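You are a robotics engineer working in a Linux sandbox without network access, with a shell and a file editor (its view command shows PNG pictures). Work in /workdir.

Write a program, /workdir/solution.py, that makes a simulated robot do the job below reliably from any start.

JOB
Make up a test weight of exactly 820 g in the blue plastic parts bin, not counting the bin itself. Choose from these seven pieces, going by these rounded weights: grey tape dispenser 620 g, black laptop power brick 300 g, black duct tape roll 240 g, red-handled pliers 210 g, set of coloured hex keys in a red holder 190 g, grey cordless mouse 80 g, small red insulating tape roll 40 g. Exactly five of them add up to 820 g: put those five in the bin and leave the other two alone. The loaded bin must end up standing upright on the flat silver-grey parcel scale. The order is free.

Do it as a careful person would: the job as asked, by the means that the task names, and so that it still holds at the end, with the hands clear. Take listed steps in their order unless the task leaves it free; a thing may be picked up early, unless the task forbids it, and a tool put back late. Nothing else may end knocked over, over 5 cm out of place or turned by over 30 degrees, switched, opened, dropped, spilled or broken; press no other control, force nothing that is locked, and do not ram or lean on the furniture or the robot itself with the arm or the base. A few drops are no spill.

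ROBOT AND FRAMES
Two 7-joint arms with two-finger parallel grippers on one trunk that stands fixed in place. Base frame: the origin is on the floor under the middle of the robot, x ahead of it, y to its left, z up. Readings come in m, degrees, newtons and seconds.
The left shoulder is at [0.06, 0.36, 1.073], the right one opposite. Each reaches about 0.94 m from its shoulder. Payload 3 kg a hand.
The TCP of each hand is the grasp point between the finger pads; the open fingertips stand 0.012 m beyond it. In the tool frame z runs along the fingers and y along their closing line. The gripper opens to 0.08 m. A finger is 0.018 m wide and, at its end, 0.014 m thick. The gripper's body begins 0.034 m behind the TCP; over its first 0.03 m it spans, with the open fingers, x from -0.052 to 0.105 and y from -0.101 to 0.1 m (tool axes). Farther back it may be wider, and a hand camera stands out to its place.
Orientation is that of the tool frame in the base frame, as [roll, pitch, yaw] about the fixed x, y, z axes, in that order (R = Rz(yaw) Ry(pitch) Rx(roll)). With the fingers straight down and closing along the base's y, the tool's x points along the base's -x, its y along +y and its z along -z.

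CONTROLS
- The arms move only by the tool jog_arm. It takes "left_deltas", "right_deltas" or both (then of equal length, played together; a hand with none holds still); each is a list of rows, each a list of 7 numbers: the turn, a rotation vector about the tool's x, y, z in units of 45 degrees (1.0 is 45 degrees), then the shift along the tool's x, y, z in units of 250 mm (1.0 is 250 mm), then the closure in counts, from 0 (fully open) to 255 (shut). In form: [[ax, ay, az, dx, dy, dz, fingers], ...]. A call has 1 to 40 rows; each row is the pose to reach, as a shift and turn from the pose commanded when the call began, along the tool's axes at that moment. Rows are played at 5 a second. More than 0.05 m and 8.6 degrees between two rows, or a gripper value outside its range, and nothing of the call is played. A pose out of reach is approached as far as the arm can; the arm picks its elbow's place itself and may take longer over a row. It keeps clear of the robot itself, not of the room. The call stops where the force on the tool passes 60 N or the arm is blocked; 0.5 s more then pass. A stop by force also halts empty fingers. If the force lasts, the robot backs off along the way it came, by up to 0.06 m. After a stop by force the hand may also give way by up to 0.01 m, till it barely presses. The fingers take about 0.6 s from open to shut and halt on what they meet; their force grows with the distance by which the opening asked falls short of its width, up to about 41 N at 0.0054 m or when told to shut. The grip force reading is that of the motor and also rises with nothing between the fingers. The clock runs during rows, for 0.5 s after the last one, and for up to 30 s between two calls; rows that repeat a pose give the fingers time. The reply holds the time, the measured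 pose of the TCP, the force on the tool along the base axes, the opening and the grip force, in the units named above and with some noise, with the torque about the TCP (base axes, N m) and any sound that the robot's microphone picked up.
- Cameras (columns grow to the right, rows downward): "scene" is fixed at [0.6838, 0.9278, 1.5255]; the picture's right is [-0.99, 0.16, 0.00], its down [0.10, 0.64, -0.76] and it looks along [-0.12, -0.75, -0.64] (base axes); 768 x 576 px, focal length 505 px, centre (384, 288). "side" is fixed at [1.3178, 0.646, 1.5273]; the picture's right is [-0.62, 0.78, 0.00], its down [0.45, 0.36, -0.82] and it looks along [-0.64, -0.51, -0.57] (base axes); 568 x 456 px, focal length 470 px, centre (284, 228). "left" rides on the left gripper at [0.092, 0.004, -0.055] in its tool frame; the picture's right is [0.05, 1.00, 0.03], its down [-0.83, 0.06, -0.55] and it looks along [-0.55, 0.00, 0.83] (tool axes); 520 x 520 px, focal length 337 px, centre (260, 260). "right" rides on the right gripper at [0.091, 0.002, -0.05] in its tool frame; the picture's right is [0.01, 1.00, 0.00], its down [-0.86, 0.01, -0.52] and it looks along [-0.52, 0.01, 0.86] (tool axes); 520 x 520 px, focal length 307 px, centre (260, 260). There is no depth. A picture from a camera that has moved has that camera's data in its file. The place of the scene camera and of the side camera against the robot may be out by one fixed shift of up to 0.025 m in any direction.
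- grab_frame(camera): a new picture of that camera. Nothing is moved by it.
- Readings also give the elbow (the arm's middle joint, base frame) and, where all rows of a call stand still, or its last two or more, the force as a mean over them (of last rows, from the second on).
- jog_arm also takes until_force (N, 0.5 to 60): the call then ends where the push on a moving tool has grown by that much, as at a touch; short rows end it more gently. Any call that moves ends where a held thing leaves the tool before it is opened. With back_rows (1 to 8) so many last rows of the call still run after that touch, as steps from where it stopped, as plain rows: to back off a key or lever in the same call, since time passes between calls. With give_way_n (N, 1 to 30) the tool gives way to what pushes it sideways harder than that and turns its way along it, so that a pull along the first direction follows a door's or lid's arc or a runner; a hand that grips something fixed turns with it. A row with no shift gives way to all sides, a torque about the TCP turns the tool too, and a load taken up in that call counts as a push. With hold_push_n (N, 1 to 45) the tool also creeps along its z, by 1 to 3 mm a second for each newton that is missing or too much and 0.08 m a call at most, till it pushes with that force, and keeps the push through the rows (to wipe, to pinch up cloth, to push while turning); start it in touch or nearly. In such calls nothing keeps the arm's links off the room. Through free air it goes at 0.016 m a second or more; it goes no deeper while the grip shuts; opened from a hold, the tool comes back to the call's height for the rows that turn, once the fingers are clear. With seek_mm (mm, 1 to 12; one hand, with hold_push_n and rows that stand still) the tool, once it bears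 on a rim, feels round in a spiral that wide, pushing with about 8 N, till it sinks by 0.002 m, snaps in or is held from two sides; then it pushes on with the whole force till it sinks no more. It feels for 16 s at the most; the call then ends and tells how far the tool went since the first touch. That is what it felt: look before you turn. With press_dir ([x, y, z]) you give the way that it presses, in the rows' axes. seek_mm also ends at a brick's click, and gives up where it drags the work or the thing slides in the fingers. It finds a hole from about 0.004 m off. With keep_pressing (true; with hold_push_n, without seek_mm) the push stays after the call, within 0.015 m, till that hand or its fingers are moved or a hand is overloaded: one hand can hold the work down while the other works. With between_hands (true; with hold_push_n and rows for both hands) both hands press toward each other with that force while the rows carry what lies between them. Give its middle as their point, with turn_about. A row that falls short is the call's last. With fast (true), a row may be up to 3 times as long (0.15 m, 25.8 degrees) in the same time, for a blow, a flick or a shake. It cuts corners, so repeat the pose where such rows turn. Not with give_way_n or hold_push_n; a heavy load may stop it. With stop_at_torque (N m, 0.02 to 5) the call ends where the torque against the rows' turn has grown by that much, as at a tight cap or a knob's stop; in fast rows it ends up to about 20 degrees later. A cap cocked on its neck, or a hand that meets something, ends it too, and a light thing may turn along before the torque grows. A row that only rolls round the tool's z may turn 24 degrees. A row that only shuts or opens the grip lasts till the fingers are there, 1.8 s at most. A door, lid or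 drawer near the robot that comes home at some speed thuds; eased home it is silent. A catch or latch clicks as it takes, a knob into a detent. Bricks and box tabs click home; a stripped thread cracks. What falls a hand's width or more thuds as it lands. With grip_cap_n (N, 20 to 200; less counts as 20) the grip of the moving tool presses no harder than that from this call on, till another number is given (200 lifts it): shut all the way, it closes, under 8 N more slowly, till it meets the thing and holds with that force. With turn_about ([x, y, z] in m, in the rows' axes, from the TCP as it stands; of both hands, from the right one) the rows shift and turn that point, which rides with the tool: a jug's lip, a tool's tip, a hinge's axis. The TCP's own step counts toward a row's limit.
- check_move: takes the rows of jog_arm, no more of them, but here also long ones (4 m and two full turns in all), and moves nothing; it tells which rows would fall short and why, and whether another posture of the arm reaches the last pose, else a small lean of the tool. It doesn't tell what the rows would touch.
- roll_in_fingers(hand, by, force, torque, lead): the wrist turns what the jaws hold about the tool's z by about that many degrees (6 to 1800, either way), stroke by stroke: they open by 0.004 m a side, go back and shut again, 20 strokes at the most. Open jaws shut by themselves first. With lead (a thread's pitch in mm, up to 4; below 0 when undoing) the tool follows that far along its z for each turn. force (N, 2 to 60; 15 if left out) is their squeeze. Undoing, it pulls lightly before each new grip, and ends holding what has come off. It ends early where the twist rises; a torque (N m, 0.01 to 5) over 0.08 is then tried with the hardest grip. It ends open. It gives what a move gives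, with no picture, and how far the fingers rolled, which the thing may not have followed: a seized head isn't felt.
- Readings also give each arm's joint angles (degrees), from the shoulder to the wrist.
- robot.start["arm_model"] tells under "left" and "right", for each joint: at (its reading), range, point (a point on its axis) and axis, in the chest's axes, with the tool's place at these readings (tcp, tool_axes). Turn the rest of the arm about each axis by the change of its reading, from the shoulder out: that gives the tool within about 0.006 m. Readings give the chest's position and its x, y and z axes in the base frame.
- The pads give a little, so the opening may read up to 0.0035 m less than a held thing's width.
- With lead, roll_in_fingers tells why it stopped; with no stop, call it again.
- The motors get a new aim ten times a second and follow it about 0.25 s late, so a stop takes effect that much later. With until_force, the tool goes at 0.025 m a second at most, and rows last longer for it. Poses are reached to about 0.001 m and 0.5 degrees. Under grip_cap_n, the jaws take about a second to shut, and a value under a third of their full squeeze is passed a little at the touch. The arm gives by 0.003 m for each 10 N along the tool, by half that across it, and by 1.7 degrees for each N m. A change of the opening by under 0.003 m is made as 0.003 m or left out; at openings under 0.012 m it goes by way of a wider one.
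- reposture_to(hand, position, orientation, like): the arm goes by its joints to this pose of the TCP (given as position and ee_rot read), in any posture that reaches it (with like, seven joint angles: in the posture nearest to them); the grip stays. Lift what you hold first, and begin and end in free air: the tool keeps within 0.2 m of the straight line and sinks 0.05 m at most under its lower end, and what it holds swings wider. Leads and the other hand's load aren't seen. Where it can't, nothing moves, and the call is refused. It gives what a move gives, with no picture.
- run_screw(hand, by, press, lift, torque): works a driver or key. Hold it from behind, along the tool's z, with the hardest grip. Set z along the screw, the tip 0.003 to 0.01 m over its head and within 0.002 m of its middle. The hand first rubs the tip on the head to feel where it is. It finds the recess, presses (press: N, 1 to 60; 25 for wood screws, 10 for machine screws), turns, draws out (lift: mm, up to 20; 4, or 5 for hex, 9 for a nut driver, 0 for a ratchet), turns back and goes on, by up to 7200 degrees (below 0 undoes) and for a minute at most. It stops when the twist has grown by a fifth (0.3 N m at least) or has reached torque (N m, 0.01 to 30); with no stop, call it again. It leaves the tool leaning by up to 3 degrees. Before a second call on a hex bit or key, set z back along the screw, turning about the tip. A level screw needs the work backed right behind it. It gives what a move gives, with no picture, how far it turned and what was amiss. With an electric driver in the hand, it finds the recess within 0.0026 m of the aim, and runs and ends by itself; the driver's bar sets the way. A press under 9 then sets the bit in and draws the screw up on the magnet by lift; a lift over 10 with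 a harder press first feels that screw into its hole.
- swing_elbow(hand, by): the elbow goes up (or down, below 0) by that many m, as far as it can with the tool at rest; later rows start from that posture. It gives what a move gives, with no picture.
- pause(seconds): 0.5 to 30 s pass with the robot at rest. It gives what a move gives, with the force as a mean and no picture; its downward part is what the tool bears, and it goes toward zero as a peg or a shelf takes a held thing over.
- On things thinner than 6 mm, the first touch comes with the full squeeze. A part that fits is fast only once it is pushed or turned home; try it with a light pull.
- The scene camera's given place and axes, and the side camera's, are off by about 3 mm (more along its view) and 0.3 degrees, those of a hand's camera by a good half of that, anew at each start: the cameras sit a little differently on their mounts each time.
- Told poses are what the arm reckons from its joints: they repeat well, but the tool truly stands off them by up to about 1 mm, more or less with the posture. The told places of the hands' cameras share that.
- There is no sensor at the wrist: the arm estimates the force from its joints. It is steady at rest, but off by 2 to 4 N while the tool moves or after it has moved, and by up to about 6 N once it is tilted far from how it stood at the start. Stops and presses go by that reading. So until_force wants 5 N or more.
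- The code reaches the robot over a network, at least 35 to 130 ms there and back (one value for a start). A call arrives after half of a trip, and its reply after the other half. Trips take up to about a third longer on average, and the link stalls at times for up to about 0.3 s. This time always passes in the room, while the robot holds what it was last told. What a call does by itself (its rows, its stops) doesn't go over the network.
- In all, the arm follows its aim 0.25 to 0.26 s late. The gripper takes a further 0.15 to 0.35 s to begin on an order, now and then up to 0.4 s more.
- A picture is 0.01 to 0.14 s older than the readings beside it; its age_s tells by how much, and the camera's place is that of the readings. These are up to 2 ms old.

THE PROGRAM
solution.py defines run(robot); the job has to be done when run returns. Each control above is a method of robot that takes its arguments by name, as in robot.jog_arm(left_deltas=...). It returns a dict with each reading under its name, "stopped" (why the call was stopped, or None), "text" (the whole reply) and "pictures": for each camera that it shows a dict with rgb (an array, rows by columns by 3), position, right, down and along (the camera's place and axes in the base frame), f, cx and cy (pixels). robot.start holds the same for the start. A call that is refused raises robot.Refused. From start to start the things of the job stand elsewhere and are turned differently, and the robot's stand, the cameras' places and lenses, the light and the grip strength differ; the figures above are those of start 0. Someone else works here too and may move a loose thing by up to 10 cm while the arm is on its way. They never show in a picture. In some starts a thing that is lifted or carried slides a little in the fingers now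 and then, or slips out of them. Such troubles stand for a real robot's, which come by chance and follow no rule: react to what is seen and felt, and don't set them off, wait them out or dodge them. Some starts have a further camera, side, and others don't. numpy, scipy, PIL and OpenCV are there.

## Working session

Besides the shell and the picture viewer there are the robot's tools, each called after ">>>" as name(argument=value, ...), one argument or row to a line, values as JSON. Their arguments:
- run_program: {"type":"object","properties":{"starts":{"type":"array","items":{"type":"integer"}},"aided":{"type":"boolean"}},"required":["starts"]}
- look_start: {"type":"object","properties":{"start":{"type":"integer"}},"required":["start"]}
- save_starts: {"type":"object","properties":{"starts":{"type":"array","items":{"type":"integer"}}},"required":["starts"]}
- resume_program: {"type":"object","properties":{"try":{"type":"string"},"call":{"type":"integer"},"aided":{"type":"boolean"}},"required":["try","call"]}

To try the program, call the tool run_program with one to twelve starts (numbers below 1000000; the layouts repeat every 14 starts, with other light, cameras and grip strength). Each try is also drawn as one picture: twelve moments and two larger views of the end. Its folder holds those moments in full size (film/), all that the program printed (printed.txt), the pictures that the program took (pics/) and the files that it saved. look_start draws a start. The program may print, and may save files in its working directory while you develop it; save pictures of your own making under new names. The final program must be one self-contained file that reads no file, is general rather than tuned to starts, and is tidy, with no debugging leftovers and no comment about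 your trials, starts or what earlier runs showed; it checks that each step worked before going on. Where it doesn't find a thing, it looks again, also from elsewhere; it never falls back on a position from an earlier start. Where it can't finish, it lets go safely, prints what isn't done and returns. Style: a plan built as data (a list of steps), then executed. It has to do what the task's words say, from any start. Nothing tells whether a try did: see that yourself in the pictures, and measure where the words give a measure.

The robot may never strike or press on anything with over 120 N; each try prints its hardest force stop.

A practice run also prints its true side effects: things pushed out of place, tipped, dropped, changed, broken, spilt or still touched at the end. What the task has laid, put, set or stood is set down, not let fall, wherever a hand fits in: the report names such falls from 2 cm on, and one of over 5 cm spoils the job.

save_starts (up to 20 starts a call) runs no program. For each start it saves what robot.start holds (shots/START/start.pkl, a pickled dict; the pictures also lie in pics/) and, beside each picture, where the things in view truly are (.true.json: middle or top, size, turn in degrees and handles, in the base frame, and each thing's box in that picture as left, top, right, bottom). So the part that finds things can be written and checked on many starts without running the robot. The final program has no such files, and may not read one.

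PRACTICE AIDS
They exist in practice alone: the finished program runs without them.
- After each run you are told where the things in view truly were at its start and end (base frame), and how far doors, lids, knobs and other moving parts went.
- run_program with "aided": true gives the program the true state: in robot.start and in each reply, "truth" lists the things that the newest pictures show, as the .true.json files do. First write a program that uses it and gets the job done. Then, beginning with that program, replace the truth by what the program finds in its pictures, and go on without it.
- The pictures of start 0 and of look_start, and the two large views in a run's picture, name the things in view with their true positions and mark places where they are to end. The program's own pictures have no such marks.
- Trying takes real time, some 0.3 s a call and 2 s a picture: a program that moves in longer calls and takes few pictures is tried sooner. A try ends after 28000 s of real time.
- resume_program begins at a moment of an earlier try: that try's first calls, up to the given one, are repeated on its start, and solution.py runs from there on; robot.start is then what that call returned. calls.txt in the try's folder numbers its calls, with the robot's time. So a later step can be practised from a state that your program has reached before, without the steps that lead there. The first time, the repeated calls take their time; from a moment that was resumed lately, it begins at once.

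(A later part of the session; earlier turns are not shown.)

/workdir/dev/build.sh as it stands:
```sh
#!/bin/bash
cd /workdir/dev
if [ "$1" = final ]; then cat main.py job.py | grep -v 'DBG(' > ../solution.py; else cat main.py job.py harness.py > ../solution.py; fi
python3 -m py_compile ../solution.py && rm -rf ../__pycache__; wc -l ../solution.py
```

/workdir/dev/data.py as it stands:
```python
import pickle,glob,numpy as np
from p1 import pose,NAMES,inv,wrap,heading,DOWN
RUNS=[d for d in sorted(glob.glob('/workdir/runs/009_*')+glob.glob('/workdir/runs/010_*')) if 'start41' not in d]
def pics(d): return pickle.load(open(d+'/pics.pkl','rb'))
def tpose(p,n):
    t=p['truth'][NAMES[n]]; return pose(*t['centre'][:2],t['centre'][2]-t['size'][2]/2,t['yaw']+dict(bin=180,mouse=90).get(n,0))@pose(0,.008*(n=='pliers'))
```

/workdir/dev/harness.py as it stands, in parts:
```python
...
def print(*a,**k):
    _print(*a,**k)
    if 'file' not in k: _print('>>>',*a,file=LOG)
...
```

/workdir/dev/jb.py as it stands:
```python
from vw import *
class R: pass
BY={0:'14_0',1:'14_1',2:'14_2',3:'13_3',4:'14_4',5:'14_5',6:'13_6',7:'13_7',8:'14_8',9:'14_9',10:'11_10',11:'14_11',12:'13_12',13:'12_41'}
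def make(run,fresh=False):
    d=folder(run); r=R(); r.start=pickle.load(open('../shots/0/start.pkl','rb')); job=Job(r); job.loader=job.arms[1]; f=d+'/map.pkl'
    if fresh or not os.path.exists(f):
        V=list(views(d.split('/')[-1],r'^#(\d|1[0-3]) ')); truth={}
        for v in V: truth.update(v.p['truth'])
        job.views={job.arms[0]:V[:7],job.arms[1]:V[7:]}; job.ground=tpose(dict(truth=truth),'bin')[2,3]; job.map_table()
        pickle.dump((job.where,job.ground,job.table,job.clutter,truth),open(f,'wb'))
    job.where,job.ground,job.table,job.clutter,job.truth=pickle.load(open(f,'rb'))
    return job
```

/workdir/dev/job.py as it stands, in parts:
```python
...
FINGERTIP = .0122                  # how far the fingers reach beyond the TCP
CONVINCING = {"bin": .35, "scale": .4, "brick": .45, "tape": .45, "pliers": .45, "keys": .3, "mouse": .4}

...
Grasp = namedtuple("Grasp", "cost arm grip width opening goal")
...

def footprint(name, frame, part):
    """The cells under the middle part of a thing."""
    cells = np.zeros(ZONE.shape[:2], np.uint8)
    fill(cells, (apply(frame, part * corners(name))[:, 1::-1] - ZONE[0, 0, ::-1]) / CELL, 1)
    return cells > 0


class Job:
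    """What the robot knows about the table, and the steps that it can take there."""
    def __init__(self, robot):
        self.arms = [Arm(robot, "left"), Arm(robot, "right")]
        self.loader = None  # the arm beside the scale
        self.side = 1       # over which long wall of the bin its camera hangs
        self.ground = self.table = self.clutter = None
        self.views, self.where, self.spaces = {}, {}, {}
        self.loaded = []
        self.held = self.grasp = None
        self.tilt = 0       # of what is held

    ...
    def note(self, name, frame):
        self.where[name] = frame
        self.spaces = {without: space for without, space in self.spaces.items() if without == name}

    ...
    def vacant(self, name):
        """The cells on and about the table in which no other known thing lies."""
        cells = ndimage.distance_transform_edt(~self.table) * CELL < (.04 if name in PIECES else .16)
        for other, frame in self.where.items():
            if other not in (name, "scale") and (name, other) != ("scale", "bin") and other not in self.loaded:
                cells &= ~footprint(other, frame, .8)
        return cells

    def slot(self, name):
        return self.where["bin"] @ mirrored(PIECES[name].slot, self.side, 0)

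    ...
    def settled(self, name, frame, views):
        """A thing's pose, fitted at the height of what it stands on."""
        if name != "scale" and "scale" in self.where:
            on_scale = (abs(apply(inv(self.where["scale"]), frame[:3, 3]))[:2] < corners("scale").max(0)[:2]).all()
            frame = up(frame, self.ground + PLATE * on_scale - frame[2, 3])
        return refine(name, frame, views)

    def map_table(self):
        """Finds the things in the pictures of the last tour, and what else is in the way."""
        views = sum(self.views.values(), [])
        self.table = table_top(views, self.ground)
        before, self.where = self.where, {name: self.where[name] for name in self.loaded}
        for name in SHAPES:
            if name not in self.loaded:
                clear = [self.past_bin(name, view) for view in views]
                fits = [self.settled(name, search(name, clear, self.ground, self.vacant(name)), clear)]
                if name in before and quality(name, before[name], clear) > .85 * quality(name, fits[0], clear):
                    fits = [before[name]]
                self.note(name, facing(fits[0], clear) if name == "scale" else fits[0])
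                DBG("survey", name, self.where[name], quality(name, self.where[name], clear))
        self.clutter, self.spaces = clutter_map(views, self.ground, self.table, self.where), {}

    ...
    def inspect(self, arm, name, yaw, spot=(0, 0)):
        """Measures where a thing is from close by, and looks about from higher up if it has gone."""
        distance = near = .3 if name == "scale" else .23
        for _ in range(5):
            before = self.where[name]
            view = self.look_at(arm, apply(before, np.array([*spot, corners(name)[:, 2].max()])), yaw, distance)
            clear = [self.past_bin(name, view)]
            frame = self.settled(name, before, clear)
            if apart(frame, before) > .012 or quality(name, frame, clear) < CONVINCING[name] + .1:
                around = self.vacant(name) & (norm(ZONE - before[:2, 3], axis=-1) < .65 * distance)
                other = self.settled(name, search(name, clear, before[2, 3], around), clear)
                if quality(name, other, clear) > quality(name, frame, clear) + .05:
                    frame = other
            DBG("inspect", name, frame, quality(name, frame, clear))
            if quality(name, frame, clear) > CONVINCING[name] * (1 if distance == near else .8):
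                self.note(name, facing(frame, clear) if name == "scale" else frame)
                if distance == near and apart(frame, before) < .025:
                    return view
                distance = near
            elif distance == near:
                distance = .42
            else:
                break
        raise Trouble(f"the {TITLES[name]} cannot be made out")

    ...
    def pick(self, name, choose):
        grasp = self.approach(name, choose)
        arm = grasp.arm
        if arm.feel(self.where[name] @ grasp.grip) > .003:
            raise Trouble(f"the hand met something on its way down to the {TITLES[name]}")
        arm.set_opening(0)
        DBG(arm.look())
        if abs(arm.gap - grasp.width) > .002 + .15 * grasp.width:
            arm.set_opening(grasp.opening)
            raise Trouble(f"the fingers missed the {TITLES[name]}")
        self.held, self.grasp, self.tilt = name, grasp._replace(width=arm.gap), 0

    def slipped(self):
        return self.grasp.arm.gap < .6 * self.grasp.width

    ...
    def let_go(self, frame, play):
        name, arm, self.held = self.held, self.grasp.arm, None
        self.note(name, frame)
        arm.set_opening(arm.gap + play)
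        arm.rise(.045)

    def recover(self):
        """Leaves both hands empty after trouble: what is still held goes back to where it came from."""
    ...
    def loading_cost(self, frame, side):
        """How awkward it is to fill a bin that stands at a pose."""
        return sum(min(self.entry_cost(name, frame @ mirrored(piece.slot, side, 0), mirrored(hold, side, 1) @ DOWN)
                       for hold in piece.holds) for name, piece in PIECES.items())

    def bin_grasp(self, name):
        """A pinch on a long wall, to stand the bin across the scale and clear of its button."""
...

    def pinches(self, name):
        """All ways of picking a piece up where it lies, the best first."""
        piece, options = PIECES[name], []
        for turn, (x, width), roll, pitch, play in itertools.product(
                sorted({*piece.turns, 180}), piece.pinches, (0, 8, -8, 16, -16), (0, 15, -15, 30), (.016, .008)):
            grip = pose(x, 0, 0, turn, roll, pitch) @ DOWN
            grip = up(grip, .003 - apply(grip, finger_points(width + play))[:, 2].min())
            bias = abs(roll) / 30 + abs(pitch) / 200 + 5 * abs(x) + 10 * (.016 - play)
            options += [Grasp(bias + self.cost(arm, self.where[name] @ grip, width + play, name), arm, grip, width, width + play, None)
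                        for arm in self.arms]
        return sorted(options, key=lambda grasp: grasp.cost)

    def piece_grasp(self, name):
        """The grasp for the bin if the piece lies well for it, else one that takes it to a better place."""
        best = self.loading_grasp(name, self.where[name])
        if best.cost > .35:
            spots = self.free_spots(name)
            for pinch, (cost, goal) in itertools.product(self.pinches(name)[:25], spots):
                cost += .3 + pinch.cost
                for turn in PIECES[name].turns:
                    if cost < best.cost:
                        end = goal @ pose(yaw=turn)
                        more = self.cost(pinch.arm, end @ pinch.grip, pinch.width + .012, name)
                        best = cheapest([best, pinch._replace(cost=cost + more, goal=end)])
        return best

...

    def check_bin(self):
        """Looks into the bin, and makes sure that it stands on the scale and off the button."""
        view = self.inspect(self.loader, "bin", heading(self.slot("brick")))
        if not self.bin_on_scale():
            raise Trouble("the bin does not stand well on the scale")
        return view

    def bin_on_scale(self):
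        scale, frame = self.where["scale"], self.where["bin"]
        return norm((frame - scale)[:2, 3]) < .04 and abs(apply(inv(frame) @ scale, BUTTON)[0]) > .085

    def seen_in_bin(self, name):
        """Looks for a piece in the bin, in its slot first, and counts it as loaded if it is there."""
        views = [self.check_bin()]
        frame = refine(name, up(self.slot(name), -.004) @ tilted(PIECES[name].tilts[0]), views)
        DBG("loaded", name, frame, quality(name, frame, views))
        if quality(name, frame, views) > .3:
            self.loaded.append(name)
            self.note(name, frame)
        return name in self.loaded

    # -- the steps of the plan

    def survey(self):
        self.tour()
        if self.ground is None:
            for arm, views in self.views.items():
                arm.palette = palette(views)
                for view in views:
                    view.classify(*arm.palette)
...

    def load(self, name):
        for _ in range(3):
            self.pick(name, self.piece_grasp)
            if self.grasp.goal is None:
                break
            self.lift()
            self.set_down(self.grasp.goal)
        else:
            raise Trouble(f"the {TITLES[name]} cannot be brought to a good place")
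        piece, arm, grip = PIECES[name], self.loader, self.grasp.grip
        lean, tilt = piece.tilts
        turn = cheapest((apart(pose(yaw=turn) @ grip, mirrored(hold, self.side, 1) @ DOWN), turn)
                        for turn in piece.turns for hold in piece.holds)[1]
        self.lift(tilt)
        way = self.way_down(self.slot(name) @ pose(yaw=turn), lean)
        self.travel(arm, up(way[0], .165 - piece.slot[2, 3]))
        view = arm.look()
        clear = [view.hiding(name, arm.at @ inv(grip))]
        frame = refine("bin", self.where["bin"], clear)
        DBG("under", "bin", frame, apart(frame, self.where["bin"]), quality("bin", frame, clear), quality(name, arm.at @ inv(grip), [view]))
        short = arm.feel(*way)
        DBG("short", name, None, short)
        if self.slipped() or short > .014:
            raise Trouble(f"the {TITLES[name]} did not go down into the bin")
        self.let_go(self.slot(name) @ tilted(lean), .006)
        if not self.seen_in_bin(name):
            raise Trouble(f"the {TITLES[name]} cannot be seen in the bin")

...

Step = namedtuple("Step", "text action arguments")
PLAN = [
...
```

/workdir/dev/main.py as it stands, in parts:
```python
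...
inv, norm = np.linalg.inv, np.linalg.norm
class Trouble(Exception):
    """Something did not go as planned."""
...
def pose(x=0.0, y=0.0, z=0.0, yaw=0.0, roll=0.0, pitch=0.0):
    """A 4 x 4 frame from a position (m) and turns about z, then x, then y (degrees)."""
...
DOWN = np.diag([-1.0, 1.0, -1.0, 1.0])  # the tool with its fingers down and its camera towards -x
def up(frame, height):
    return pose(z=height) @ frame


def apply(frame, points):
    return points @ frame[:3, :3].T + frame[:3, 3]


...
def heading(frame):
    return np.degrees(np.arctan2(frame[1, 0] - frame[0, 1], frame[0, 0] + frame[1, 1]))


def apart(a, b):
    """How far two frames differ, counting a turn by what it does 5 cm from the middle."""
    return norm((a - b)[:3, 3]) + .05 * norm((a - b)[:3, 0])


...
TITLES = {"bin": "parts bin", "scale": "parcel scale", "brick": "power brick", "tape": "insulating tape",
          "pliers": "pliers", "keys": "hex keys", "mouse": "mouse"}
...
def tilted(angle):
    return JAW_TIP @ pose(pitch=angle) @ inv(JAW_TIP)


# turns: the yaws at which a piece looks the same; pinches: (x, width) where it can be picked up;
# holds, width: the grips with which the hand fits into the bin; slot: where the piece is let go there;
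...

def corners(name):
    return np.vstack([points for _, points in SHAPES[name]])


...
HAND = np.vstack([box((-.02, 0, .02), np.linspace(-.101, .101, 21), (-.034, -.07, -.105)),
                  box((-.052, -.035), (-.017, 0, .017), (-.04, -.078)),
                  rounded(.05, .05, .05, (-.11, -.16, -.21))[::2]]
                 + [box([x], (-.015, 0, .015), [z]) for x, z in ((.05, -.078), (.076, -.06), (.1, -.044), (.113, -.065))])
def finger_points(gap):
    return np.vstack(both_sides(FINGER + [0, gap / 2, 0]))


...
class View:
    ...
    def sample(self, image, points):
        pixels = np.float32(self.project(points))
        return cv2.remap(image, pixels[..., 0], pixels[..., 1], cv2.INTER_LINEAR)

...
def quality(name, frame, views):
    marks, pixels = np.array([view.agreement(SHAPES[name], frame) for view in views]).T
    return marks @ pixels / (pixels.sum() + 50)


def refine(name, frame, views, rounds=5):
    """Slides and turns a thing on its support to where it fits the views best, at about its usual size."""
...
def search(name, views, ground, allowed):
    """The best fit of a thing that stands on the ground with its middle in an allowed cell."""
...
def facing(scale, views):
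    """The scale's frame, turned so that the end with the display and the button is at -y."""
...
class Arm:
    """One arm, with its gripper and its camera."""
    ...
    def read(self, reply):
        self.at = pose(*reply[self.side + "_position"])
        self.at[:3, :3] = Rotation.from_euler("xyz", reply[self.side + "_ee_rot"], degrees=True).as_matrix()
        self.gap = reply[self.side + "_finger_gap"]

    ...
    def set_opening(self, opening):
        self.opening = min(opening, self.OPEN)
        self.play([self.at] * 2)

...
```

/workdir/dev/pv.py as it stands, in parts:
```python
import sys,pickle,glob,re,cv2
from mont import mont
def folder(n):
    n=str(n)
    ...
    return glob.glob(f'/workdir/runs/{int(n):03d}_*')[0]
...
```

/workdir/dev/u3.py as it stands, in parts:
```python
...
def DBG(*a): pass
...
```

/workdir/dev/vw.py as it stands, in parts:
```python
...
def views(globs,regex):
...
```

View /workdir/view/a.jpg

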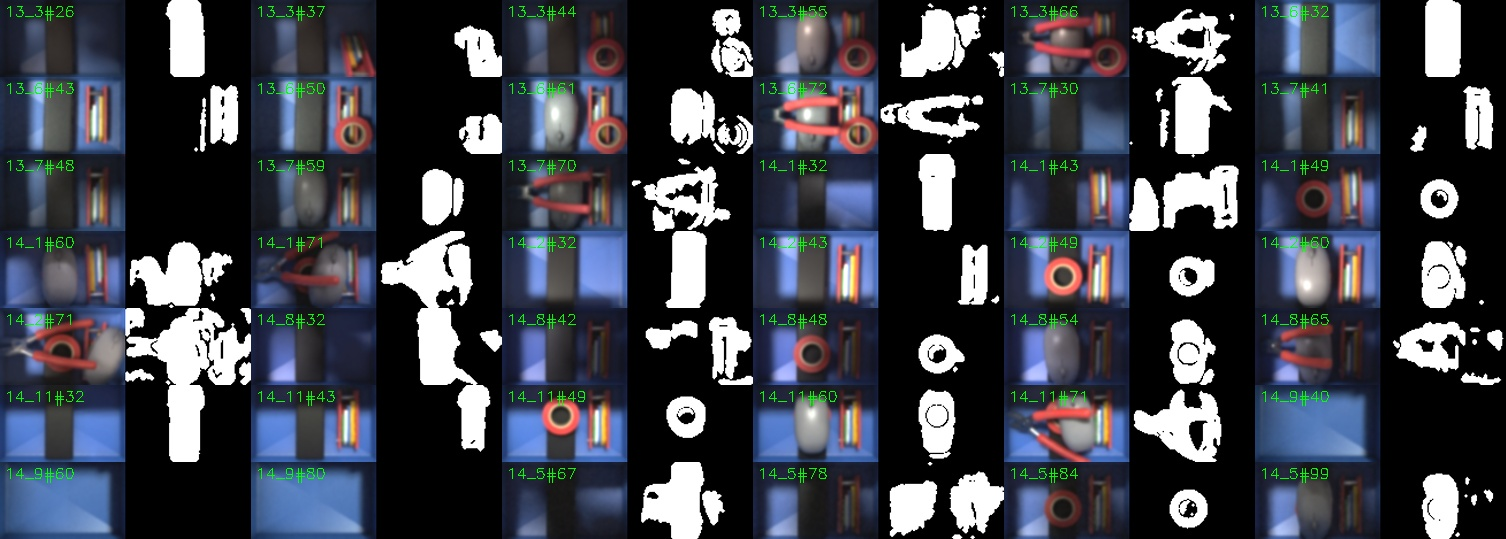

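```bash
cd /workdir/dev && cat > x1.py <<'E'
from vw import *
INSIDE=np.dstack([*np.mgrid[-.066:.067:.002,-.108:.109:.002],np.full((67,109),.04)])
for g in ['013_start3','013_start6','013_start7','013_start12','014_start1','014_start2','014_start8','014_start11','014_start9','014_start5','014_start0']:
    prev=None; out=[]
    for v in views(g,'check_bin|seen_in_bin'):
        T=refine('bin',tpose(v.p,'bin'),[v]); P=apply(T,INSIDE)
        if prev is not None:
            o=[]
            for col in('black','red','grey'):
                (a,la),(b,lb)=[(w.sample(w.maps[col],Q)>.5,cv2.GaussianBlur(w.sample(w.light,Q),(0,0),1)) for w,Q in (prev,(v,P))]
                d=lb-la; d-=np.median(d)
                o.append('%s %.0f/%.0f'%(col[0],ndimage.binary_opening(b&~a).sum()*.04,ndimage.binary_opening(b&(~a|(d>.35))).sum()*.04))
            out.append(' '.join(o))
        prev=v,P
    print(g,' | '.join(out))
E
python3 x1.py
```

```text
013_start3 b 59/59 r 0/0 g 57/57 | b 8/8 r 18/18 g 4/4 | b 12/12 r 18/19 g 5/5 | b 0/28 r 0/6 g 2/48 | b 11/14 r 34/35 g 6/7
013_start6 b 59/59 r 0/0 g 59/59 | b 1/1 r 15/15 g 4/4 | b 0/0 r 16/16 g 0/0 | b 1/9 r 6/9 g 2/43 | b 4/4 r 31/32 g 4/4
013_start7 b 59/59 r 0/0 g 57/57 | b 2/2 r 15/15 g 4/4 | b 0/1 r 0/0 g 0/1 | b 3/45 r 0/0 g 3/42 | b 11/16 r 32/33 g 8/12
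013_start12 b 58/58 r 0/0 g 55/55 | b 7/7 r 15/15 g 4/4
014_start1 b 57/57 r 0/0 g 51/51 | b 1/1 r 15/15 g 3/3 | b 0/1 r 20/20 g 0/0 | b 23/54 r 0/0 g 29/51 | b 28/31 r 40/41 g 28/30
014_start2 b 60/60 r 0/0 g 58/58 | b 1/1 r 16/16 g 4/4 | b 0/0 r 22/22 g 0/1 | b 13/35 r 0/0 g 26/56 | b 56/57 r 48/50 g 47/47
014_start8 b 58/58 r 0/0 g 56/56 | b 7/17 r 11/11 g 4/14 | b 0/0 r 19/19 g 0/0 | b 26/53 r 0/0 g 27/50 | b 3/6 r 32/32 g 1/2
014_start11 b 58/58 r 0/0 g 56/56 | b 3/3 r 14/14 g 4/4 | b 0/0 r 21/21 g 0/0 | b 4/15 r 0/0 g 28/53 | b 17/18 r 39/39 g 22/24
014_start9 b 0/0 r 0/0 g 0/0 | b 0/0 r 0/0 g 0/0 | b 0/0 r 0/0 g 0/0
014_start5 b 57/57 r 0/0 g 19/19 | b 6/22 r 14/14 g 4/19 | b 0/0 r 19/19 g 0/0 | b 24/50 r 0/0 g 31/45 | b 27/36 r 36/36 g 27/31
014_start0 b 59/59 r 0/0 g 52/52 | b 9/9 r 15/15 g 4/4 | b 0/1 r 21/21 g 0/1
```

```bash
cd /workdir/dev && cp main.py main_v2.py && cp job.py job_v2.py && python3 - <<'E'
m=open('main.py').read(); j=open('job.py').read()
a=m.index('# turns: the yaws'); b=m.index('def corners(name)')
m=m[:a]+'''# patch: its main colour, and how many square cm of it show from above; turns: the yaws at which it looks
# the same; pinches: (x, width) where it can be picked up; holds, width: the grips with which the hand fits
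# into the bin; slot: where the piece is let go there; tilts: how far it is tilted up there, and on the way.
# The mouse goes on the brick and the tape on the keys.  The pliers, too long to go in flat, lean on the mouse.
Piece = namedtuple("Piece", "patch turns pinches holds width slot tilts", defaults=[(0, 0)])
PIECES = {
    "brick": Piece(("black", 58), (0, 180), [(x, .052) for x in (0, -.018, .018, -.035, .035)],
                   [pose(-.033, 0, .024, pitch=25)], .052, pose(0, -.006, .008)),
    "keys": Piece(("red", 14), (0, 180), [(x, .036) for x in (0, -.015, .015, -.03, .03)],
                  [pose(-.027, 0, .024, pitch=25)], .036, pose(-.005, .062, .012, roll=11)),
    "mouse": Piece(("grey", 44), (0, 180), [(0, .057)],
                   [pose(-.008, 0, .0175, pitch=22)], .057, pose(-.005, -.008, .036)),
    "tape": Piece(("red", 18), range(0, 360, 20), [(0, .062)],
                  [pose(0, 0, .0175, pitch=20)], .062, pose(-.032, .061, .043)),
    "pliers": Piece(("red", 30), (0,), [(-.005, .046), (-.025, .051), (.045, .023)],
                    [pose(-.066, 0, .016, pitch=-20), pose(-.066, 0, .016, 180, pitch=30)], .054,
                    pose(0, -.0145, .004, -90), (35, 55)),
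}


'''+m[b:]
open('main.py','w').write(m)

def sub(old,new,n=1):
    global j
    assert j.count(old)==n,(old,j.count(old))
    j=j.replace(old,new)
sub('"keys": .3, "mouse": .4}','"keys": .3, "mouse": .47}\nINSIDE = np.dstack([*np.mgrid[-.066:.067:.002, -.108:.109:.002], np.full((67, 109), .04)])  # a 2 mm grid in the bin')
sub('''def footprint(name''','''def same_way(frame, before):
    return min((frame, frame @ pose(yaw=180)), key=lambda turned: apart(turned, before))


def footprint(name''')
sub('''        self.loaded = []
''','''        self.loaded = []
        self.contents = None  # how the inside of the bin looked with these pieces in it
''')
sub('''                fits = [self.settled(name, search(name, clear, self.ground, self.vacant(name)), clear)]
                if name in before and quality(name, before[name], clear) > .85 * quality(name, fits[0], clear):
                    fits = [before[name]]
                self.note(name, facing(fits[0], clear) if name == "scale" else fits[0])
''','''                frame = self.settled(name, search(name, clear, self.ground, self.vacant(name)), clear)
                if name in before and quality(name, before[name], clear) > .85 * quality(name, frame, clear):
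                    frame = before[name]
                if name == "scale":
                    frame = same_way(frame, before[name]) if before else facing(frame, clear)
                self.note(name, frame)
''')
sub('distance = near = .3 if name == "scale" else .23','distance = near = .38 if name == "scale" else .23')
sub('''                self.note(name, facing(frame, clear) if name == "scale" else frame)
                if distance == near and apart(frame, before) < .025:''','''                self.note(name, frame if name in ("bin", "pliers") else same_way(frame, before))
                if distance == near and apart(self.where[name], before) < .025:''')
sub('distance = .42\n','distance = .44\n')
sub('if abs(arm.gap - grasp.width) > .002 + .15 * grasp.width:','if not .85 * grasp.width - .002 < arm.gap < grasp.opening - .004:')
a=j.index('    def pinches(self'); b=j.index('    def piece_grasp')
j=j[:a]+'''    def pinches(self, name):
        """The best ways of picking a piece up where it lies.  Far out, the hand has to lean or grip askew."""
        piece, styles, grasps = PIECES[name], [], []
        for (x, width), skew, roll, pitch, play in itertools.product(
                piece.pinches, (0, 12, -12, 24, -24, 38, -38), (0, 7, -7) if name in ("brick", "keys") else [0],
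                (0, 14, -14, 22, -22, 28, -28, 38), (.016, .008)):
            opening = (width + .018 * abs(np.sin(np.radians(skew)))) / np.cos(np.radians(skew)) + play
            bias = abs(skew) / 60 + abs(roll) / 30 + abs(pitch) / 200 + 5 * abs(x) + 10 * (.016 - play)
            if opening < Arm.OPEN + .001:
                styles += [(bias, x, (turn + skew, roll, pitch), width, opening) for turn in {*piece.turns, 180}]
        least = np.inf
        for bias, x, angles, width, opening in sorted(styles):
            if bias > least + .3:
                break
            grip = pose(x, 0, 0, *angles) @ DOWN
            grip = up(grip, .003 - apply(grip, finger_points(opening))[:, 2].min())
            for arm in self.arms if apply(grip, HAND)[:, 2].min() > .006 else []:
                cost = bias + self.cost(arm, self.where[name] @ grip, opening, name)
                grasps.append(Grasp(cost, arm, grip, width, opening, None))
                least = min(least, cost)
        return sorted(grasps, key=lambda grasp: grasp.cost)[:25]

'''+j[b:]
a=j.index('    def check_bin(self'); b=j.index('    def bin_on_scale')
j=j[:a]+'''    def check_bin(self):
        """Makes sure that the bin stands on the scale and off the button, and tells how its inside looks."""
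        view = self.inspect(self.loader, "bin", heading(self.slot("brick")))
        if not self.bin_on_scale():
            raise Trouble("the bin does not stand well on the scale")
        layers = {**view.maps, "light": cv2.GaussianBlur(view.light, (0, 0), 2)}
        return {key: view.sample(layer, apply(self.where["bin"], INSIDE)) for key, layer in layers.items()}

'''+j[b:]
a=j.index('    def seen_in_bin(self'); b=j.index('    # -- the steps of the plan')
j=j[:a]+'''    def seen_in_bin(self, name):
        """Counts a piece as loaded if a patch of its colour has appeared in the bin."""
        colour, area = PIECES[name].patch
        before, now = self.contents, self.check_bin()
        lighter = now["light"] - before["light"]
        fresh = (now[colour] > .5) & ((before[colour] < .5) | (lighter > np.median(lighter) + .35))
        DBG("loaded", name, self.slot(name), ndimage.binary_opening(fresh).sum() * .04 / area)
        if ndimage.binary_opening(fresh).sum() * .04 > area / 2:
            self.loaded.append(name)
            self.note(name, self.slot(name) @ tilted(PIECES[name].tilts[0]))
            self.contents = now
        return name in self.loaded

'''+j[b:]
sub('''        self.check_bin()
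        self.inspect(self.loader, "scale"''','''        self.contents = self.check_bin()
        self.inspect(self.loader, "scale"''')
sub('''    def load(self, name):
        for _ in range(3):
''','''    def load(self, name):
        if name in self.left_at_bin and self.seen_in_bin(name):
            return
        for _ in range(3):
''')
sub('''        self.note(name, frame)
        arm.set_opening(arm.gap + play)
''','''        self.note(name, frame)
        if (abs(apply(inv(self.where["bin"]), frame[:3, 3])) < corners("bin").max(0) + .07)[:2].all():
            self.left_at_bin.add(name)
        arm.set_opening(arm.gap + play)
''')
sub('''        self.held, self.grasp, self.tilt = name, grasp._replace(width=arm.gap), 0
''','''        self.held, self.grasp, self.tilt = name, grasp._replace(width=arm.gap), 0
        self.left_at_bin.discard(name)
''')
sub('''        self.held = self.grasp = None
''','''        self.left_at_bin = set()  # things that left the hand in or close to the bin
        self.held = self.grasp = None
''')
sub('''        if self.slipped() or short > .014:
            raise Trouble(f"the {TITLES[name]} did not go down''','''        if self.slipped() or short > .03:
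            raise Trouble(f"the {TITLES[name]} did not go down''')
a=j.index('Step = namedtuple')
j=j[:a]+'''# vital: the steps that follow make no sense without this one.
Step = namedtuple("Step", "text action arguments vital")
PLAN = [
    Step("look over the table", Job.survey, (), True),
    Step("feel the height of the table", Job.feel_table, (), True),
    Step("stand the bin on the scale", Job.move_bin, (), True),
    *(Step(f"put the {TITLES[name]} in the bin", Job.load, (name,), False) for name in PIECES),
]
FINISH = Step("take the hands away", Job.clear_hands, (), False)
ATTEMPTS = 5


def carry_out(job, step, errors):
    """Tries a step till it works.  After trouble the hands are emptied and the table is looked over anew."""
    for attempt in range(ATTEMPTS):
        try:
            job.recover()
            if attempt and step.action not in (Job.survey, Job.clear_hands):
                job.survey()
            step.action(job, *step.arguments)
            return True
        except errors as trouble:
            print(f"Trying to {step.text}: {trouble}.")
    return False


def run(robot):
    job, errors, done = Job(robot), (Trouble, robot.Refused), []
    for step in PLAN:
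        if carry_out(job, step, errors):
            done.append(step)
        elif step.vital:
            break
    if carry_out(job, FINISH, errors):
        done.append(FINISH)
    left = [step.text for step in PLAN + [FINISH] if step not in done]
    print("Not done: " + "; ".join(left) + "." if left else "The bin stands on the scale with the five pieces in it.")
'''
open('job.py','w').write(j)
E
./build.sh && python3 u3.py && cat > x2.py <<'E'
from jb import *
import time
for L,run in BY.items():
    job=make(run); job.note('bin',job.bin_grasp('bin').goal); job.side = min((1, -1), key=lambda side: job.loading_cost(job.where["bin"], side))
    for name in PIECES:
        t=time.time(); g=job.piece_grasp(name)
        if g.cost>.6: print(L,name,job.where[name][:2,3],round(heading(job.where[name])),'%.2f'%g.cost,g.arm.side,(g.grip@DOWN)[:3,3],Rotation.from_matrix((g.grip @ DOWN)[:3, :3]).as_euler("ZXY", degrees=True),round(g.opening,3),None if g.goal is None else g.goal[:2,3],'%.1fs'%(time.time()-t))
        job.loaded.append(name); job.note(name,job.slot(name))
E
python3 x2.py
```

```text
1190 ../solution.py
0 scale [ 0.827 -0.428] -172 cost 0.37 rel 114
1 scale [ 0.775 -0.369] -136 cost 0.11 rel 90
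2 scale [ 0.663 -0.484] -88 cost 0.03 rel -90
3 scale [ 0.684 -0.561] 165 cost 0.20 rel 90
4 scale [ 0.737 -0.49 ] -56 cost 0.11 rel -90
5 scale [ 0.734 -0.456] 8 cost 0.02 rel -90
6 scale [ 0.672 -0.416] 117 cost 0.08 rel 90
7 scale [ 0.737 -0.399] -17 cost 0.17 rel -90
8 scale [ 0.748 -0.448] 0 cost 0.19 rel -90
9 scale [ 0.733 -0.445] 102 cost 0.03 rel -90
10 scale [ 0.695 -0.476] 103 cost 0.03 rel -90
11 scale [ 0.739 -0.42 ] -139 cost 0.17 rel 90
12 scale [ 0.75  -0.343] 15 cost 0.21 rel -90
13 scale [ 0.607 -0.444] -104 cost 0.02 rel 90
0 mouse [0.821 0.117] 133 1.06 left [0.    0.    0.018] [-156.    0.  -28.] 0.078 [ 0.68  -0.128] 0.4s
2 keys [0.818 0.077] 32 0.92 left [-0.03   0.     0.018] [168.   0.  38.] 0.057 [ 0.68  -0.128] 0.7s
4 keys [0.84  0.051] 76 2.64 right [-0.03   0.     0.023] [-24.  -7. -28.] 0.063 [ 0.712 -0.192] 0.7s
5 keys [ 0.808 -0.009] 108 0.94 right [0.    0.    0.018] [-24.   0. -28.] 0.063 [ 0.712 -0.192] 0.6s
5 mouse [0.779 0.159] 80 0.80 left [0.    0.    0.017] [-168.    0.  -14.] 0.07 [0.712 0.   ] 0.4s
9 pliers [0.782 0.339] -113 0.96 left [0.045 0.    0.017] [168.   0. -22.] 0.043 [ 0.68  -0.064] 0.7s
```

>>> run_program(
  starts=[0,2,4,5,9,1,12,13],
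  aided=true,
)

```text
start 0: the program ran to its end; ended at 421 s after 186 calls; force stops 0; side effects: none; picture: runs/015_start0/film.png
truly, at the start (base frame, m): laptop power brick middle [0.651, 0.528, 0.797], turned 94.0 degrees; parts bin middle [0.704, -0.151, 0.846], turned 113.0 degrees; hex key set middle [0.692, 0.223, 0.798], turned 176.0 degrees; pliers middle [0.731, 0.37, 0.791], turned 67.0 degrees; cordless mouse middle [0.82, 0.118, 0.802], turned 42.0 degrees; insulating tape middle [0.681, 0.091, 0.793], turned -102.0 degrees; parcel scale middle [0.827, -0.428, 0.793], turned -172.0 degrees
truly, at the end (base frame, m): laptop power brick middle [0.651, 0.528, 0.797], turned 94.0 degrees; parts bin middle [0.704, -0.151, 0.846], turned 113.0 degrees; hex key set middle [0.692, 0.223, 0.798], turned 176.0 degrees; pliers middle [0.731, 0.37, 0.791], turned 67.0 degrees; cordless mouse middle [0.82, 0.118, 0.802], turned 42.0 degrees; insulating tape middle [0.681, 0.091, 0.793], turned -102.0 degrees; parcel scale middle [0.827, -0.428, 0.793], turned -172.0 degrees; light switch rocker middle [0.074, -0.713, 1.196], turned to 7.0 degrees (shut -7.0, open 7.0)
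truly, parts that move: light switch rocker turns from -7 (shut) to 7 (open) degrees: 7 at the start, 7 to 7 on the way, 7 at the end; sixteen amp breaker lever turns from -35 (shut) to 35 (open) degrees: -35 at the start, -35 to -35 on the way, -35 at the end; parcel scale tare button slides from 0 (shut) to 2 (open) mm: -0 at the start, -0 to -0 on the way, -0 at the end
Trying to stand the bin on the scale: the parts bin cannot be reached.
Trying to stand the bin on the scale: the parts bin cannot be reached.
Trying to stand the bin on the scale: the parts bin cannot be reached.
Trying to stand the bin on the scale: the parts bin cannot be reached.
Trying to stand the bin on the scale: the parts bin cannot be reached.
Not done: stand the bin on the scale; put the power brick in the bin; put the hex keys in the bin; put the mouse in the bin; put the insulating tape in the bin; put the pliers in the bin.

start 2: the program ran to its end; ended at 513 s after 236 calls; force stops 0; side effects: none; picture: runs/015_start2/film.png
truly, at the start (base frame, m): laptop power brick middle [0.696, 0.188, 0.789], turned -148.0 degrees; parts bin middle [0.708, -0.162, 0.837], turned 2.0 degrees; hex key set middle [0.816, 0.076, 0.789], turned 31.0 degrees; pliers middle [0.709, 0.292, 0.783], turned 3.0 degrees; cordless mouse middle [0.773, 0.486, 0.793], turned 2.0 degrees; insulating tape middle [0.654, 0.047, 0.784], turned -31.0 degrees; parcel scale middle [0.663, -0.484, 0.784], turned -88.0 degrees
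truly, at the end (base frame, m): laptop power brick middle [0.678, -0.474, 0.811], turned -178.0 degrees; parts bin middle [0.678, -0.481, 0.855], turned 2.0 degrees; hex key set middle [0.671, -0.542, 0.811], turned -178.0 degrees; pliers middle [0.682, -0.446, 0.845], turned 92.0 degrees; cordless mouse middle [0.676, -0.493, 0.842], turned 83.0 degrees; insulating tape middle [0.646, -0.547, 0.834], turned -130.0 degrees; parcel scale middle [0.663, -0.484, 0.784], turned -88.0 degrees; lid middle [0.647, 0.684, 0.985], turned -26.0 degrees; parcel scale tare button middle [0.58, -0.543, 0.794], slid to -0.0 (shut 0.0, open 0.002); water bottle middle [0.647, 0.684, 0.881], turned -26.0 degrees
truly, parts that move: sixteen amp breaker lever turns from -35 (shut) to 35 (open) degrees: -35 at the start, -35 to -35 on the way, -35 at the end; parcel scale tare button slides from 0 (shut) to 2 (open) mm: -0 at the start, -0 to -0 on the way, -0 at the end
The bin stands on the scale with the five pieces in it.

start 4: the program ran to its end; ended at 992 s after 486 calls; force stops 0; side effects: none; picture: runs/015_start4/film.png
truly, at the start (base frame, m): laptop power brick middle [0.721, 0.437, 0.797], turned -120.0 degrees; parts bin middle [0.708, -0.223, 0.846], turned 2.0 degrees; hex key set middle [0.839, 0.051, 0.797], turned -104.0 degrees; pliers middle [0.716, 0.234, 0.791], turned -162.0 degrees; cordless mouse middle [0.708, 0.15, 0.801], turned -80.0 degrees; insulating tape middle [0.656, 0.029, 0.793], turned 19.0 degrees; parcel scale middle [0.737, -0.49, 0.792], turned -56.0 degrees
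truly, at the end (base frame, m): laptop power brick middle [0.743, -0.476, 0.819], turned -147.0 degrees; parts bin middle [0.748, -0.482, 0.864], turned 34.0 degrees; hex key set middle [0.776, -0.535, 0.819], turned -146.0 degrees; pliers middle [0.737, -0.448, 0.854], turned 123.0 degrees; cordless mouse middle [0.751, -0.485, 0.85], turned -51.0 degrees; insulating tape middle [0.757, -0.552, 0.843], turned -20.0 degrees; parcel scale middle [0.737, -0.49, 0.792], turned -56.0 degrees; light bulb box middle [0.617, 0.675, 0.842], turned 19.0 degrees; parcel scale tare button middle [0.696, -0.583, 0.802], slid to -0.0 (shut 0.0, open 0.002)
truly, parts that move: parcel scale tare button slides from 0 (shut) to 2 (open) mm: -0 at the start, -0 to -0 on the way, -0 at the end; sixteen amp breaker lever turns from -35 (shut) to 35 (open) degrees: -35 at the start, -35 to -35 on the way, -35 at the end
Trying to put the mouse in the bin: the left arm stopped short (stopped in row 4 (left hand): the held thing left the tool; the commanded pose is now the measured one).
Trying to put the insulating tape in the bin: the right arm stopped short (stopped in row 14 (right hand): the held thing left the tool; the commanded pose is now the measured one).
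Trying to put the pliers in the bin: the left arm stopped short (stopped in row 11 (left hand): the held thing left the tool; the commanded pose is now the measured one).
Trying to put the pliers in the bin: the right arm stopped short (stopped in row 5 (right hand): the held thing left the tool; the commanded pose is now the measured one).
Trying to put the pliers in the bin: the right arm stopped short (stopped in row 7 (right hand): the held thing left the tool; the commanded pose is now the measured one).
The bin stands on the scale with the five pieces in it.

start 5: the program ran to its end; ended at 805 s after 368 calls; force stops 0; side effects: insulating tape was let fall 4 cm into its place; picture: runs/015_start5/film.png
truly, at the start (base frame, m): laptop power brick middle [0.683, 0.465, 0.785], turned 0.0 degrees; parts bin middle [0.654, -0.197, 0.834], turned 107.0 degrees; hex key set middle [0.807, -0.01, 0.786], turned 107.0 degrees; pliers middle [0.705, 0.237, 0.779], turned 90.0 degrees; cordless mouse middle [0.78, 0.157, 0.79], turned 170.0 degrees; insulating tape middle [0.614, -0.061, 0.781], turned 72.0 degrees; parcel scale middle [0.734, -0.456, 0.781], turned 8.0 degrees; parcel scale tare button middle [0.801, -0.533, 0.791], slid to -0.0 (shut 0.0, open 0.002)
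truly, at the end (base frame, m): laptop power brick middle [0.723, -0.444, 0.807], turned -82.0 degrees; parts bin middle [0.729, -0.442, 0.852], turned 99.0 degrees; hex key set middle [0.712, -0.215, 0.79], turned 16.0 degrees; pliers middle [0.692, -0.438, 0.844], turned -170.0 degrees; cordless mouse middle [0.732, -0.45, 0.839], turned -170.0 degrees; insulating tape middle [0.794, -0.464, 0.803], turned 86.0 degrees; parcel scale middle [0.734, -0.456, 0.781], turned 8.0 degrees
truly, parts that move: parcel scale tare button slides from 0 (shut) to 2 (open) mm: -0 at the start, -0 to -0 on the way, -0 at the end; sixteen amp breaker lever turns from -35 (shut) to 35 (open) degrees: -35 at the start, -35 to -35 on the way, -35 at the end
Trying to put the hex keys in the bin: the right arm stopped short (stopped in row 8 (right hand): the held thing left the tool; the commanded pose is now the measured one).
Trying to put the hex keys in the bin: the hex keys cannot be made out.
Trying to put the hex keys in the bin: the hex keys cannot be made out.
Trying to put the hex keys in the bin: the hex keys cannot be made out.
Trying to put the hex keys in the bin: the hex keys cannot be made out.
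Not done: put the hex keys in the bin.

start 9: the program ran to its end; ended at 501 s after 249 calls; force stops 0; side effects: none; picture: runs/015_start9/film.png
truly, at the start (base frame, m): laptop power brick middle [0.73, 0.466, 0.785], turned 12.0 degrees; parts bin middle [0.7, -0.162, 0.834], turned -169.0 degrees; hex key set middle [0.819, 0.099, 0.786], turned 162.0 degrees; pliers middle [0.775, 0.34, 0.779], turned -113.0 degrees; cordless mouse middle [0.655, 0.148, 0.79], turned 133.0 degrees; insulating tape middle [0.606, 0.018, 0.781], turned 66.0 degrees; parcel scale middle [0.733, -0.445, 0.781], turned 102.0 degrees; parcel scale tare button middle [0.805, -0.374, 0.791], slid to -0.0 (shut 0.0, open 0.002)
truly, at the end (base frame, m): laptop power brick middle [0.73, 0.466, 0.785], turned 12.0 degrees; parts bin middle [0.719, -0.449, 0.852], turned -168.0 degrees; hex key set middle [0.819, 0.099, 0.786], turned 162.0 degrees; pliers middle [0.775, 0.34, 0.779], turned -113.0 degrees; cordless mouse middle [0.655, 0.148, 0.79], turned 133.0 degrees; insulating tape middle [0.606, 0.018, 0.781], turned 66.0 degrees; parcel scale middle [0.733, -0.445, 0.781], turned 102.0 degrees; mug middle [0.636, 0.62, 0.819], turned 102.0 degrees
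truly, parts that move: parcel scale tare button slides from 0 (shut) to 2 (open) mm: -0 at the start, -0 to -0 on the way, -0 at the end; sixteen amp breaker lever turns from -35 (shut) to 35 (open) degrees: -35 at the start, -35 to -35 on the way, -35 at the end
Trying to stand the bin on the scale: the parcel scale cannot be made out.
Trying to stand the bin on the scale: the parcel scale cannot be made out.
Trying to stand the bin on the scale: the parcel scale cannot be made out.
Trying to stand the bin on the scale: the parcel scale cannot be made out.
Trying to stand the bin on the scale: the parcel scale cannot be made out.
Not done: stand the bin on the scale; put the power brick in the bin; put the hex keys in the bin; put the mouse in the bin; put the insulating tape in the bin; put the pliers in the bin.

start 1: the program ran to its end; ended at 508 s after 233 calls; force stops 0; side effects: none; picture: runs/015_start1/film.png
truly, at the start (base frame, m): laptop power brick middle [0.769, 0.183, 0.8], turned -157.0 degrees; parts bin middle [0.673, -0.136, 0.849], turned 104.0 degrees; hex key set middle [0.648, 0.246, 0.8], turned 29.0 degrees; pliers middle [0.662, 0.326, 0.794], turned 8.0 degrees; cordless mouse middle [0.686, 0.59, 0.804], turned -20.0 degrees; insulating tape middle [0.624, 0.095, 0.796], turned 70.0 degrees; parcel scale middle [0.775, -0.369, 0.795], turned -136.0 degrees; lid middle [0.541, 0.439, 0.996], turned -81.0 degrees; water bottle middle [0.541, 0.439, 0.893], turned -81.0 degrees; sixteen amp breaker lever middle [0.757, 0.464, 0.87], turned to -35.0 degrees (shut -35.0, open 35.0); sixteen amp breaker middle [0.76, 0.473, 0.833], turned 70.0 degrees
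truly, at the end (base frame, m): laptop power brick middle [0.778, -0.379, 0.822], turned 134.0 degrees; parts bin middle [0.785, -0.373, 0.867], turned 135.0 degrees; hex key set middle [0.834, -0.335, 0.822], turned -44.0 degrees; pliers middle [0.753, -0.393, 0.861], turned -133.0 degrees; cordless mouse middle [0.784, -0.384, 0.854], turned 44.0 degrees; insulating tape middle [0.852, -0.351, 0.846], turned 86.0 degrees; parcel scale middle [0.775, -0.369, 0.795], turned -136.0 degrees; lid middle [0.541, 0.439, 0.996], turned -81.0 degrees; water bottle middle [0.541, 0.439, 0.893], turned -81.0 degrees; mug middle [0.538, 0.746, 0.834], turned 144.0 degrees; sixteen amp breaker lever middle [0.757, 0.464, 0.87], turned to -35.0 degrees (shut -35.0, open 35.0)
truly, parts that move: sixteen amp breaker lever turns from -35 (shut) to 35 (open) degrees: -35 at the start, -35 to -35 on the way, -35 at the end; parcel scale tare button slides from 0 (shut) to 2 (open) mm: -0 at the start, -0 to -0 on the way, -0 at the end
The bin stands on the scale with the five pieces in it.

start 12: the program ran to its end; ended at 530 s after 249 calls; force stops 0; side effects: none; picture: runs/015_start12/film.png
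truly, at the start (base frame, m): laptop power brick middle [0.734, 0.116, 0.794], turned 148.0 degrees; parts bin middle [0.68, -0.063, 0.843], turned -70.0 degrees; hex key set middle [0.718, 0.307, 0.794], turned 10.0 degrees; pliers middle [0.682, 0.383, 0.788], turned 7.0 degrees; cordless mouse middle [0.575, 0.497, 0.798], turned 115.0 degrees; insulating tape middle [0.555, 0.152, 0.79], turned 49.0 degrees; parcel scale middle [0.75, -0.343, 0.789], turned 15.0 degrees
truly, at the end (base frame, m): laptop power brick middle [0.733, -0.33, 0.816], turned 105.0 degrees; parts bin middle [0.741, -0.327, 0.861], turned 106.0 degrees; hex key set middle [0.799, -0.317, 0.816], turned -75.0 degrees; pliers middle [0.701, -0.316, 0.84], turned -143.0 degrees; cordless mouse middle [0.753, -0.328, 0.847], turned 13.0 degrees; insulating tape middle [0.817, -0.339, 0.84], turned 60.0 degrees; parcel scale middle [0.75, -0.343, 0.789], turned 15.0 degrees; mug middle [0.564, 0.738, 0.828], turned 128.0 degrees
truly, parts that move: sixteen amp breaker lever turns from -35 (shut) to 35 (open) degrees: -35 at the start, -35 to -35 on the way, -35 at the end; parcel scale tare button slides from 0 (shut) to 2 (open) mm: -0 at the start, -0 to -0 on the way, -0 at the end
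The bin stands on the scale with the five pieces in it.

start 13: the program ran to its end; ended at 473 s after 234 calls; force stops 1, the hardest at 75 N; side effects: none; picture: runs/015_start13/film.png
truly, at the start (base frame, m): laptop power brick middle [0.675, 0.425, 0.79], turned 53.0 degrees; parts bin middle [0.639, -0.143, 0.838], turned -151.0 degrees; hex key set middle [0.705, 0.15, 0.79], turned -99.0 degrees; pliers middle [0.721, 0.272, 0.784], turned 8.0 degrees; cordless mouse middle [0.785, 0.08, 0.794], turned -47.0 degrees; insulating tape middle [0.596, 0.104, 0.785], turned -110.0 degrees; parcel scale middle [0.607, -0.444, 0.785], turned -104.0 degrees
truly, at the end (base frame, m): laptop power brick middle [0.675, 0.425, 0.79], turned 53.0 degrees; parts bin middle [0.618, -0.446, 0.857], turned 166.0 degrees; hex key set middle [0.705, 0.15, 0.79], turned -99.0 degrees; pliers middle [0.721, 0.272, 0.784], turned 8.0 degrees; cordless mouse middle [0.785, 0.08, 0.794], turned -47.0 degrees; insulating tape middle [0.596, 0.104, 0.785], turned -110.0 degrees; parcel scale middle [0.607, -0.444, 0.785], turned -104.0 degrees; parcel scale tare button middle [0.51, -0.476, 0.795], slid to -0.0 (shut 0.0, open 0.002)
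truly, parts that move: parcel scale tare button slides from 0 (shut) to 2 (open) mm: -0 at the start, -0 to -0 on the way, -0 at the end; sixteen amp breaker lever turns from -35 (shut) to 35 (open) degrees: -35 at the start, -35 to -35 on the way, -35 at the end
Trying to stand the bin on the scale: the parcel scale cannot be made out.
Trying to stand the bin on the scale: the parcel scale cannot be made out.
Trying to stand the bin on the scale: the parcel scale cannot be made out.
Trying to stand the bin on the scale: the parcel scale cannot be made out.
Trying to stand the bin on the scale: the right arm stopped short (stopped in row 10 (right hand): the force on the tool passed its limit at 75 N (the readings are from after the stop); the commanded pose is now the measured one).
Not done: stand the bin on the scale; put the power brick in the bin; put the hex keys in the bin; put the mouse in the bin; put the insulating tape in the bin; put the pliers in the bin.
```

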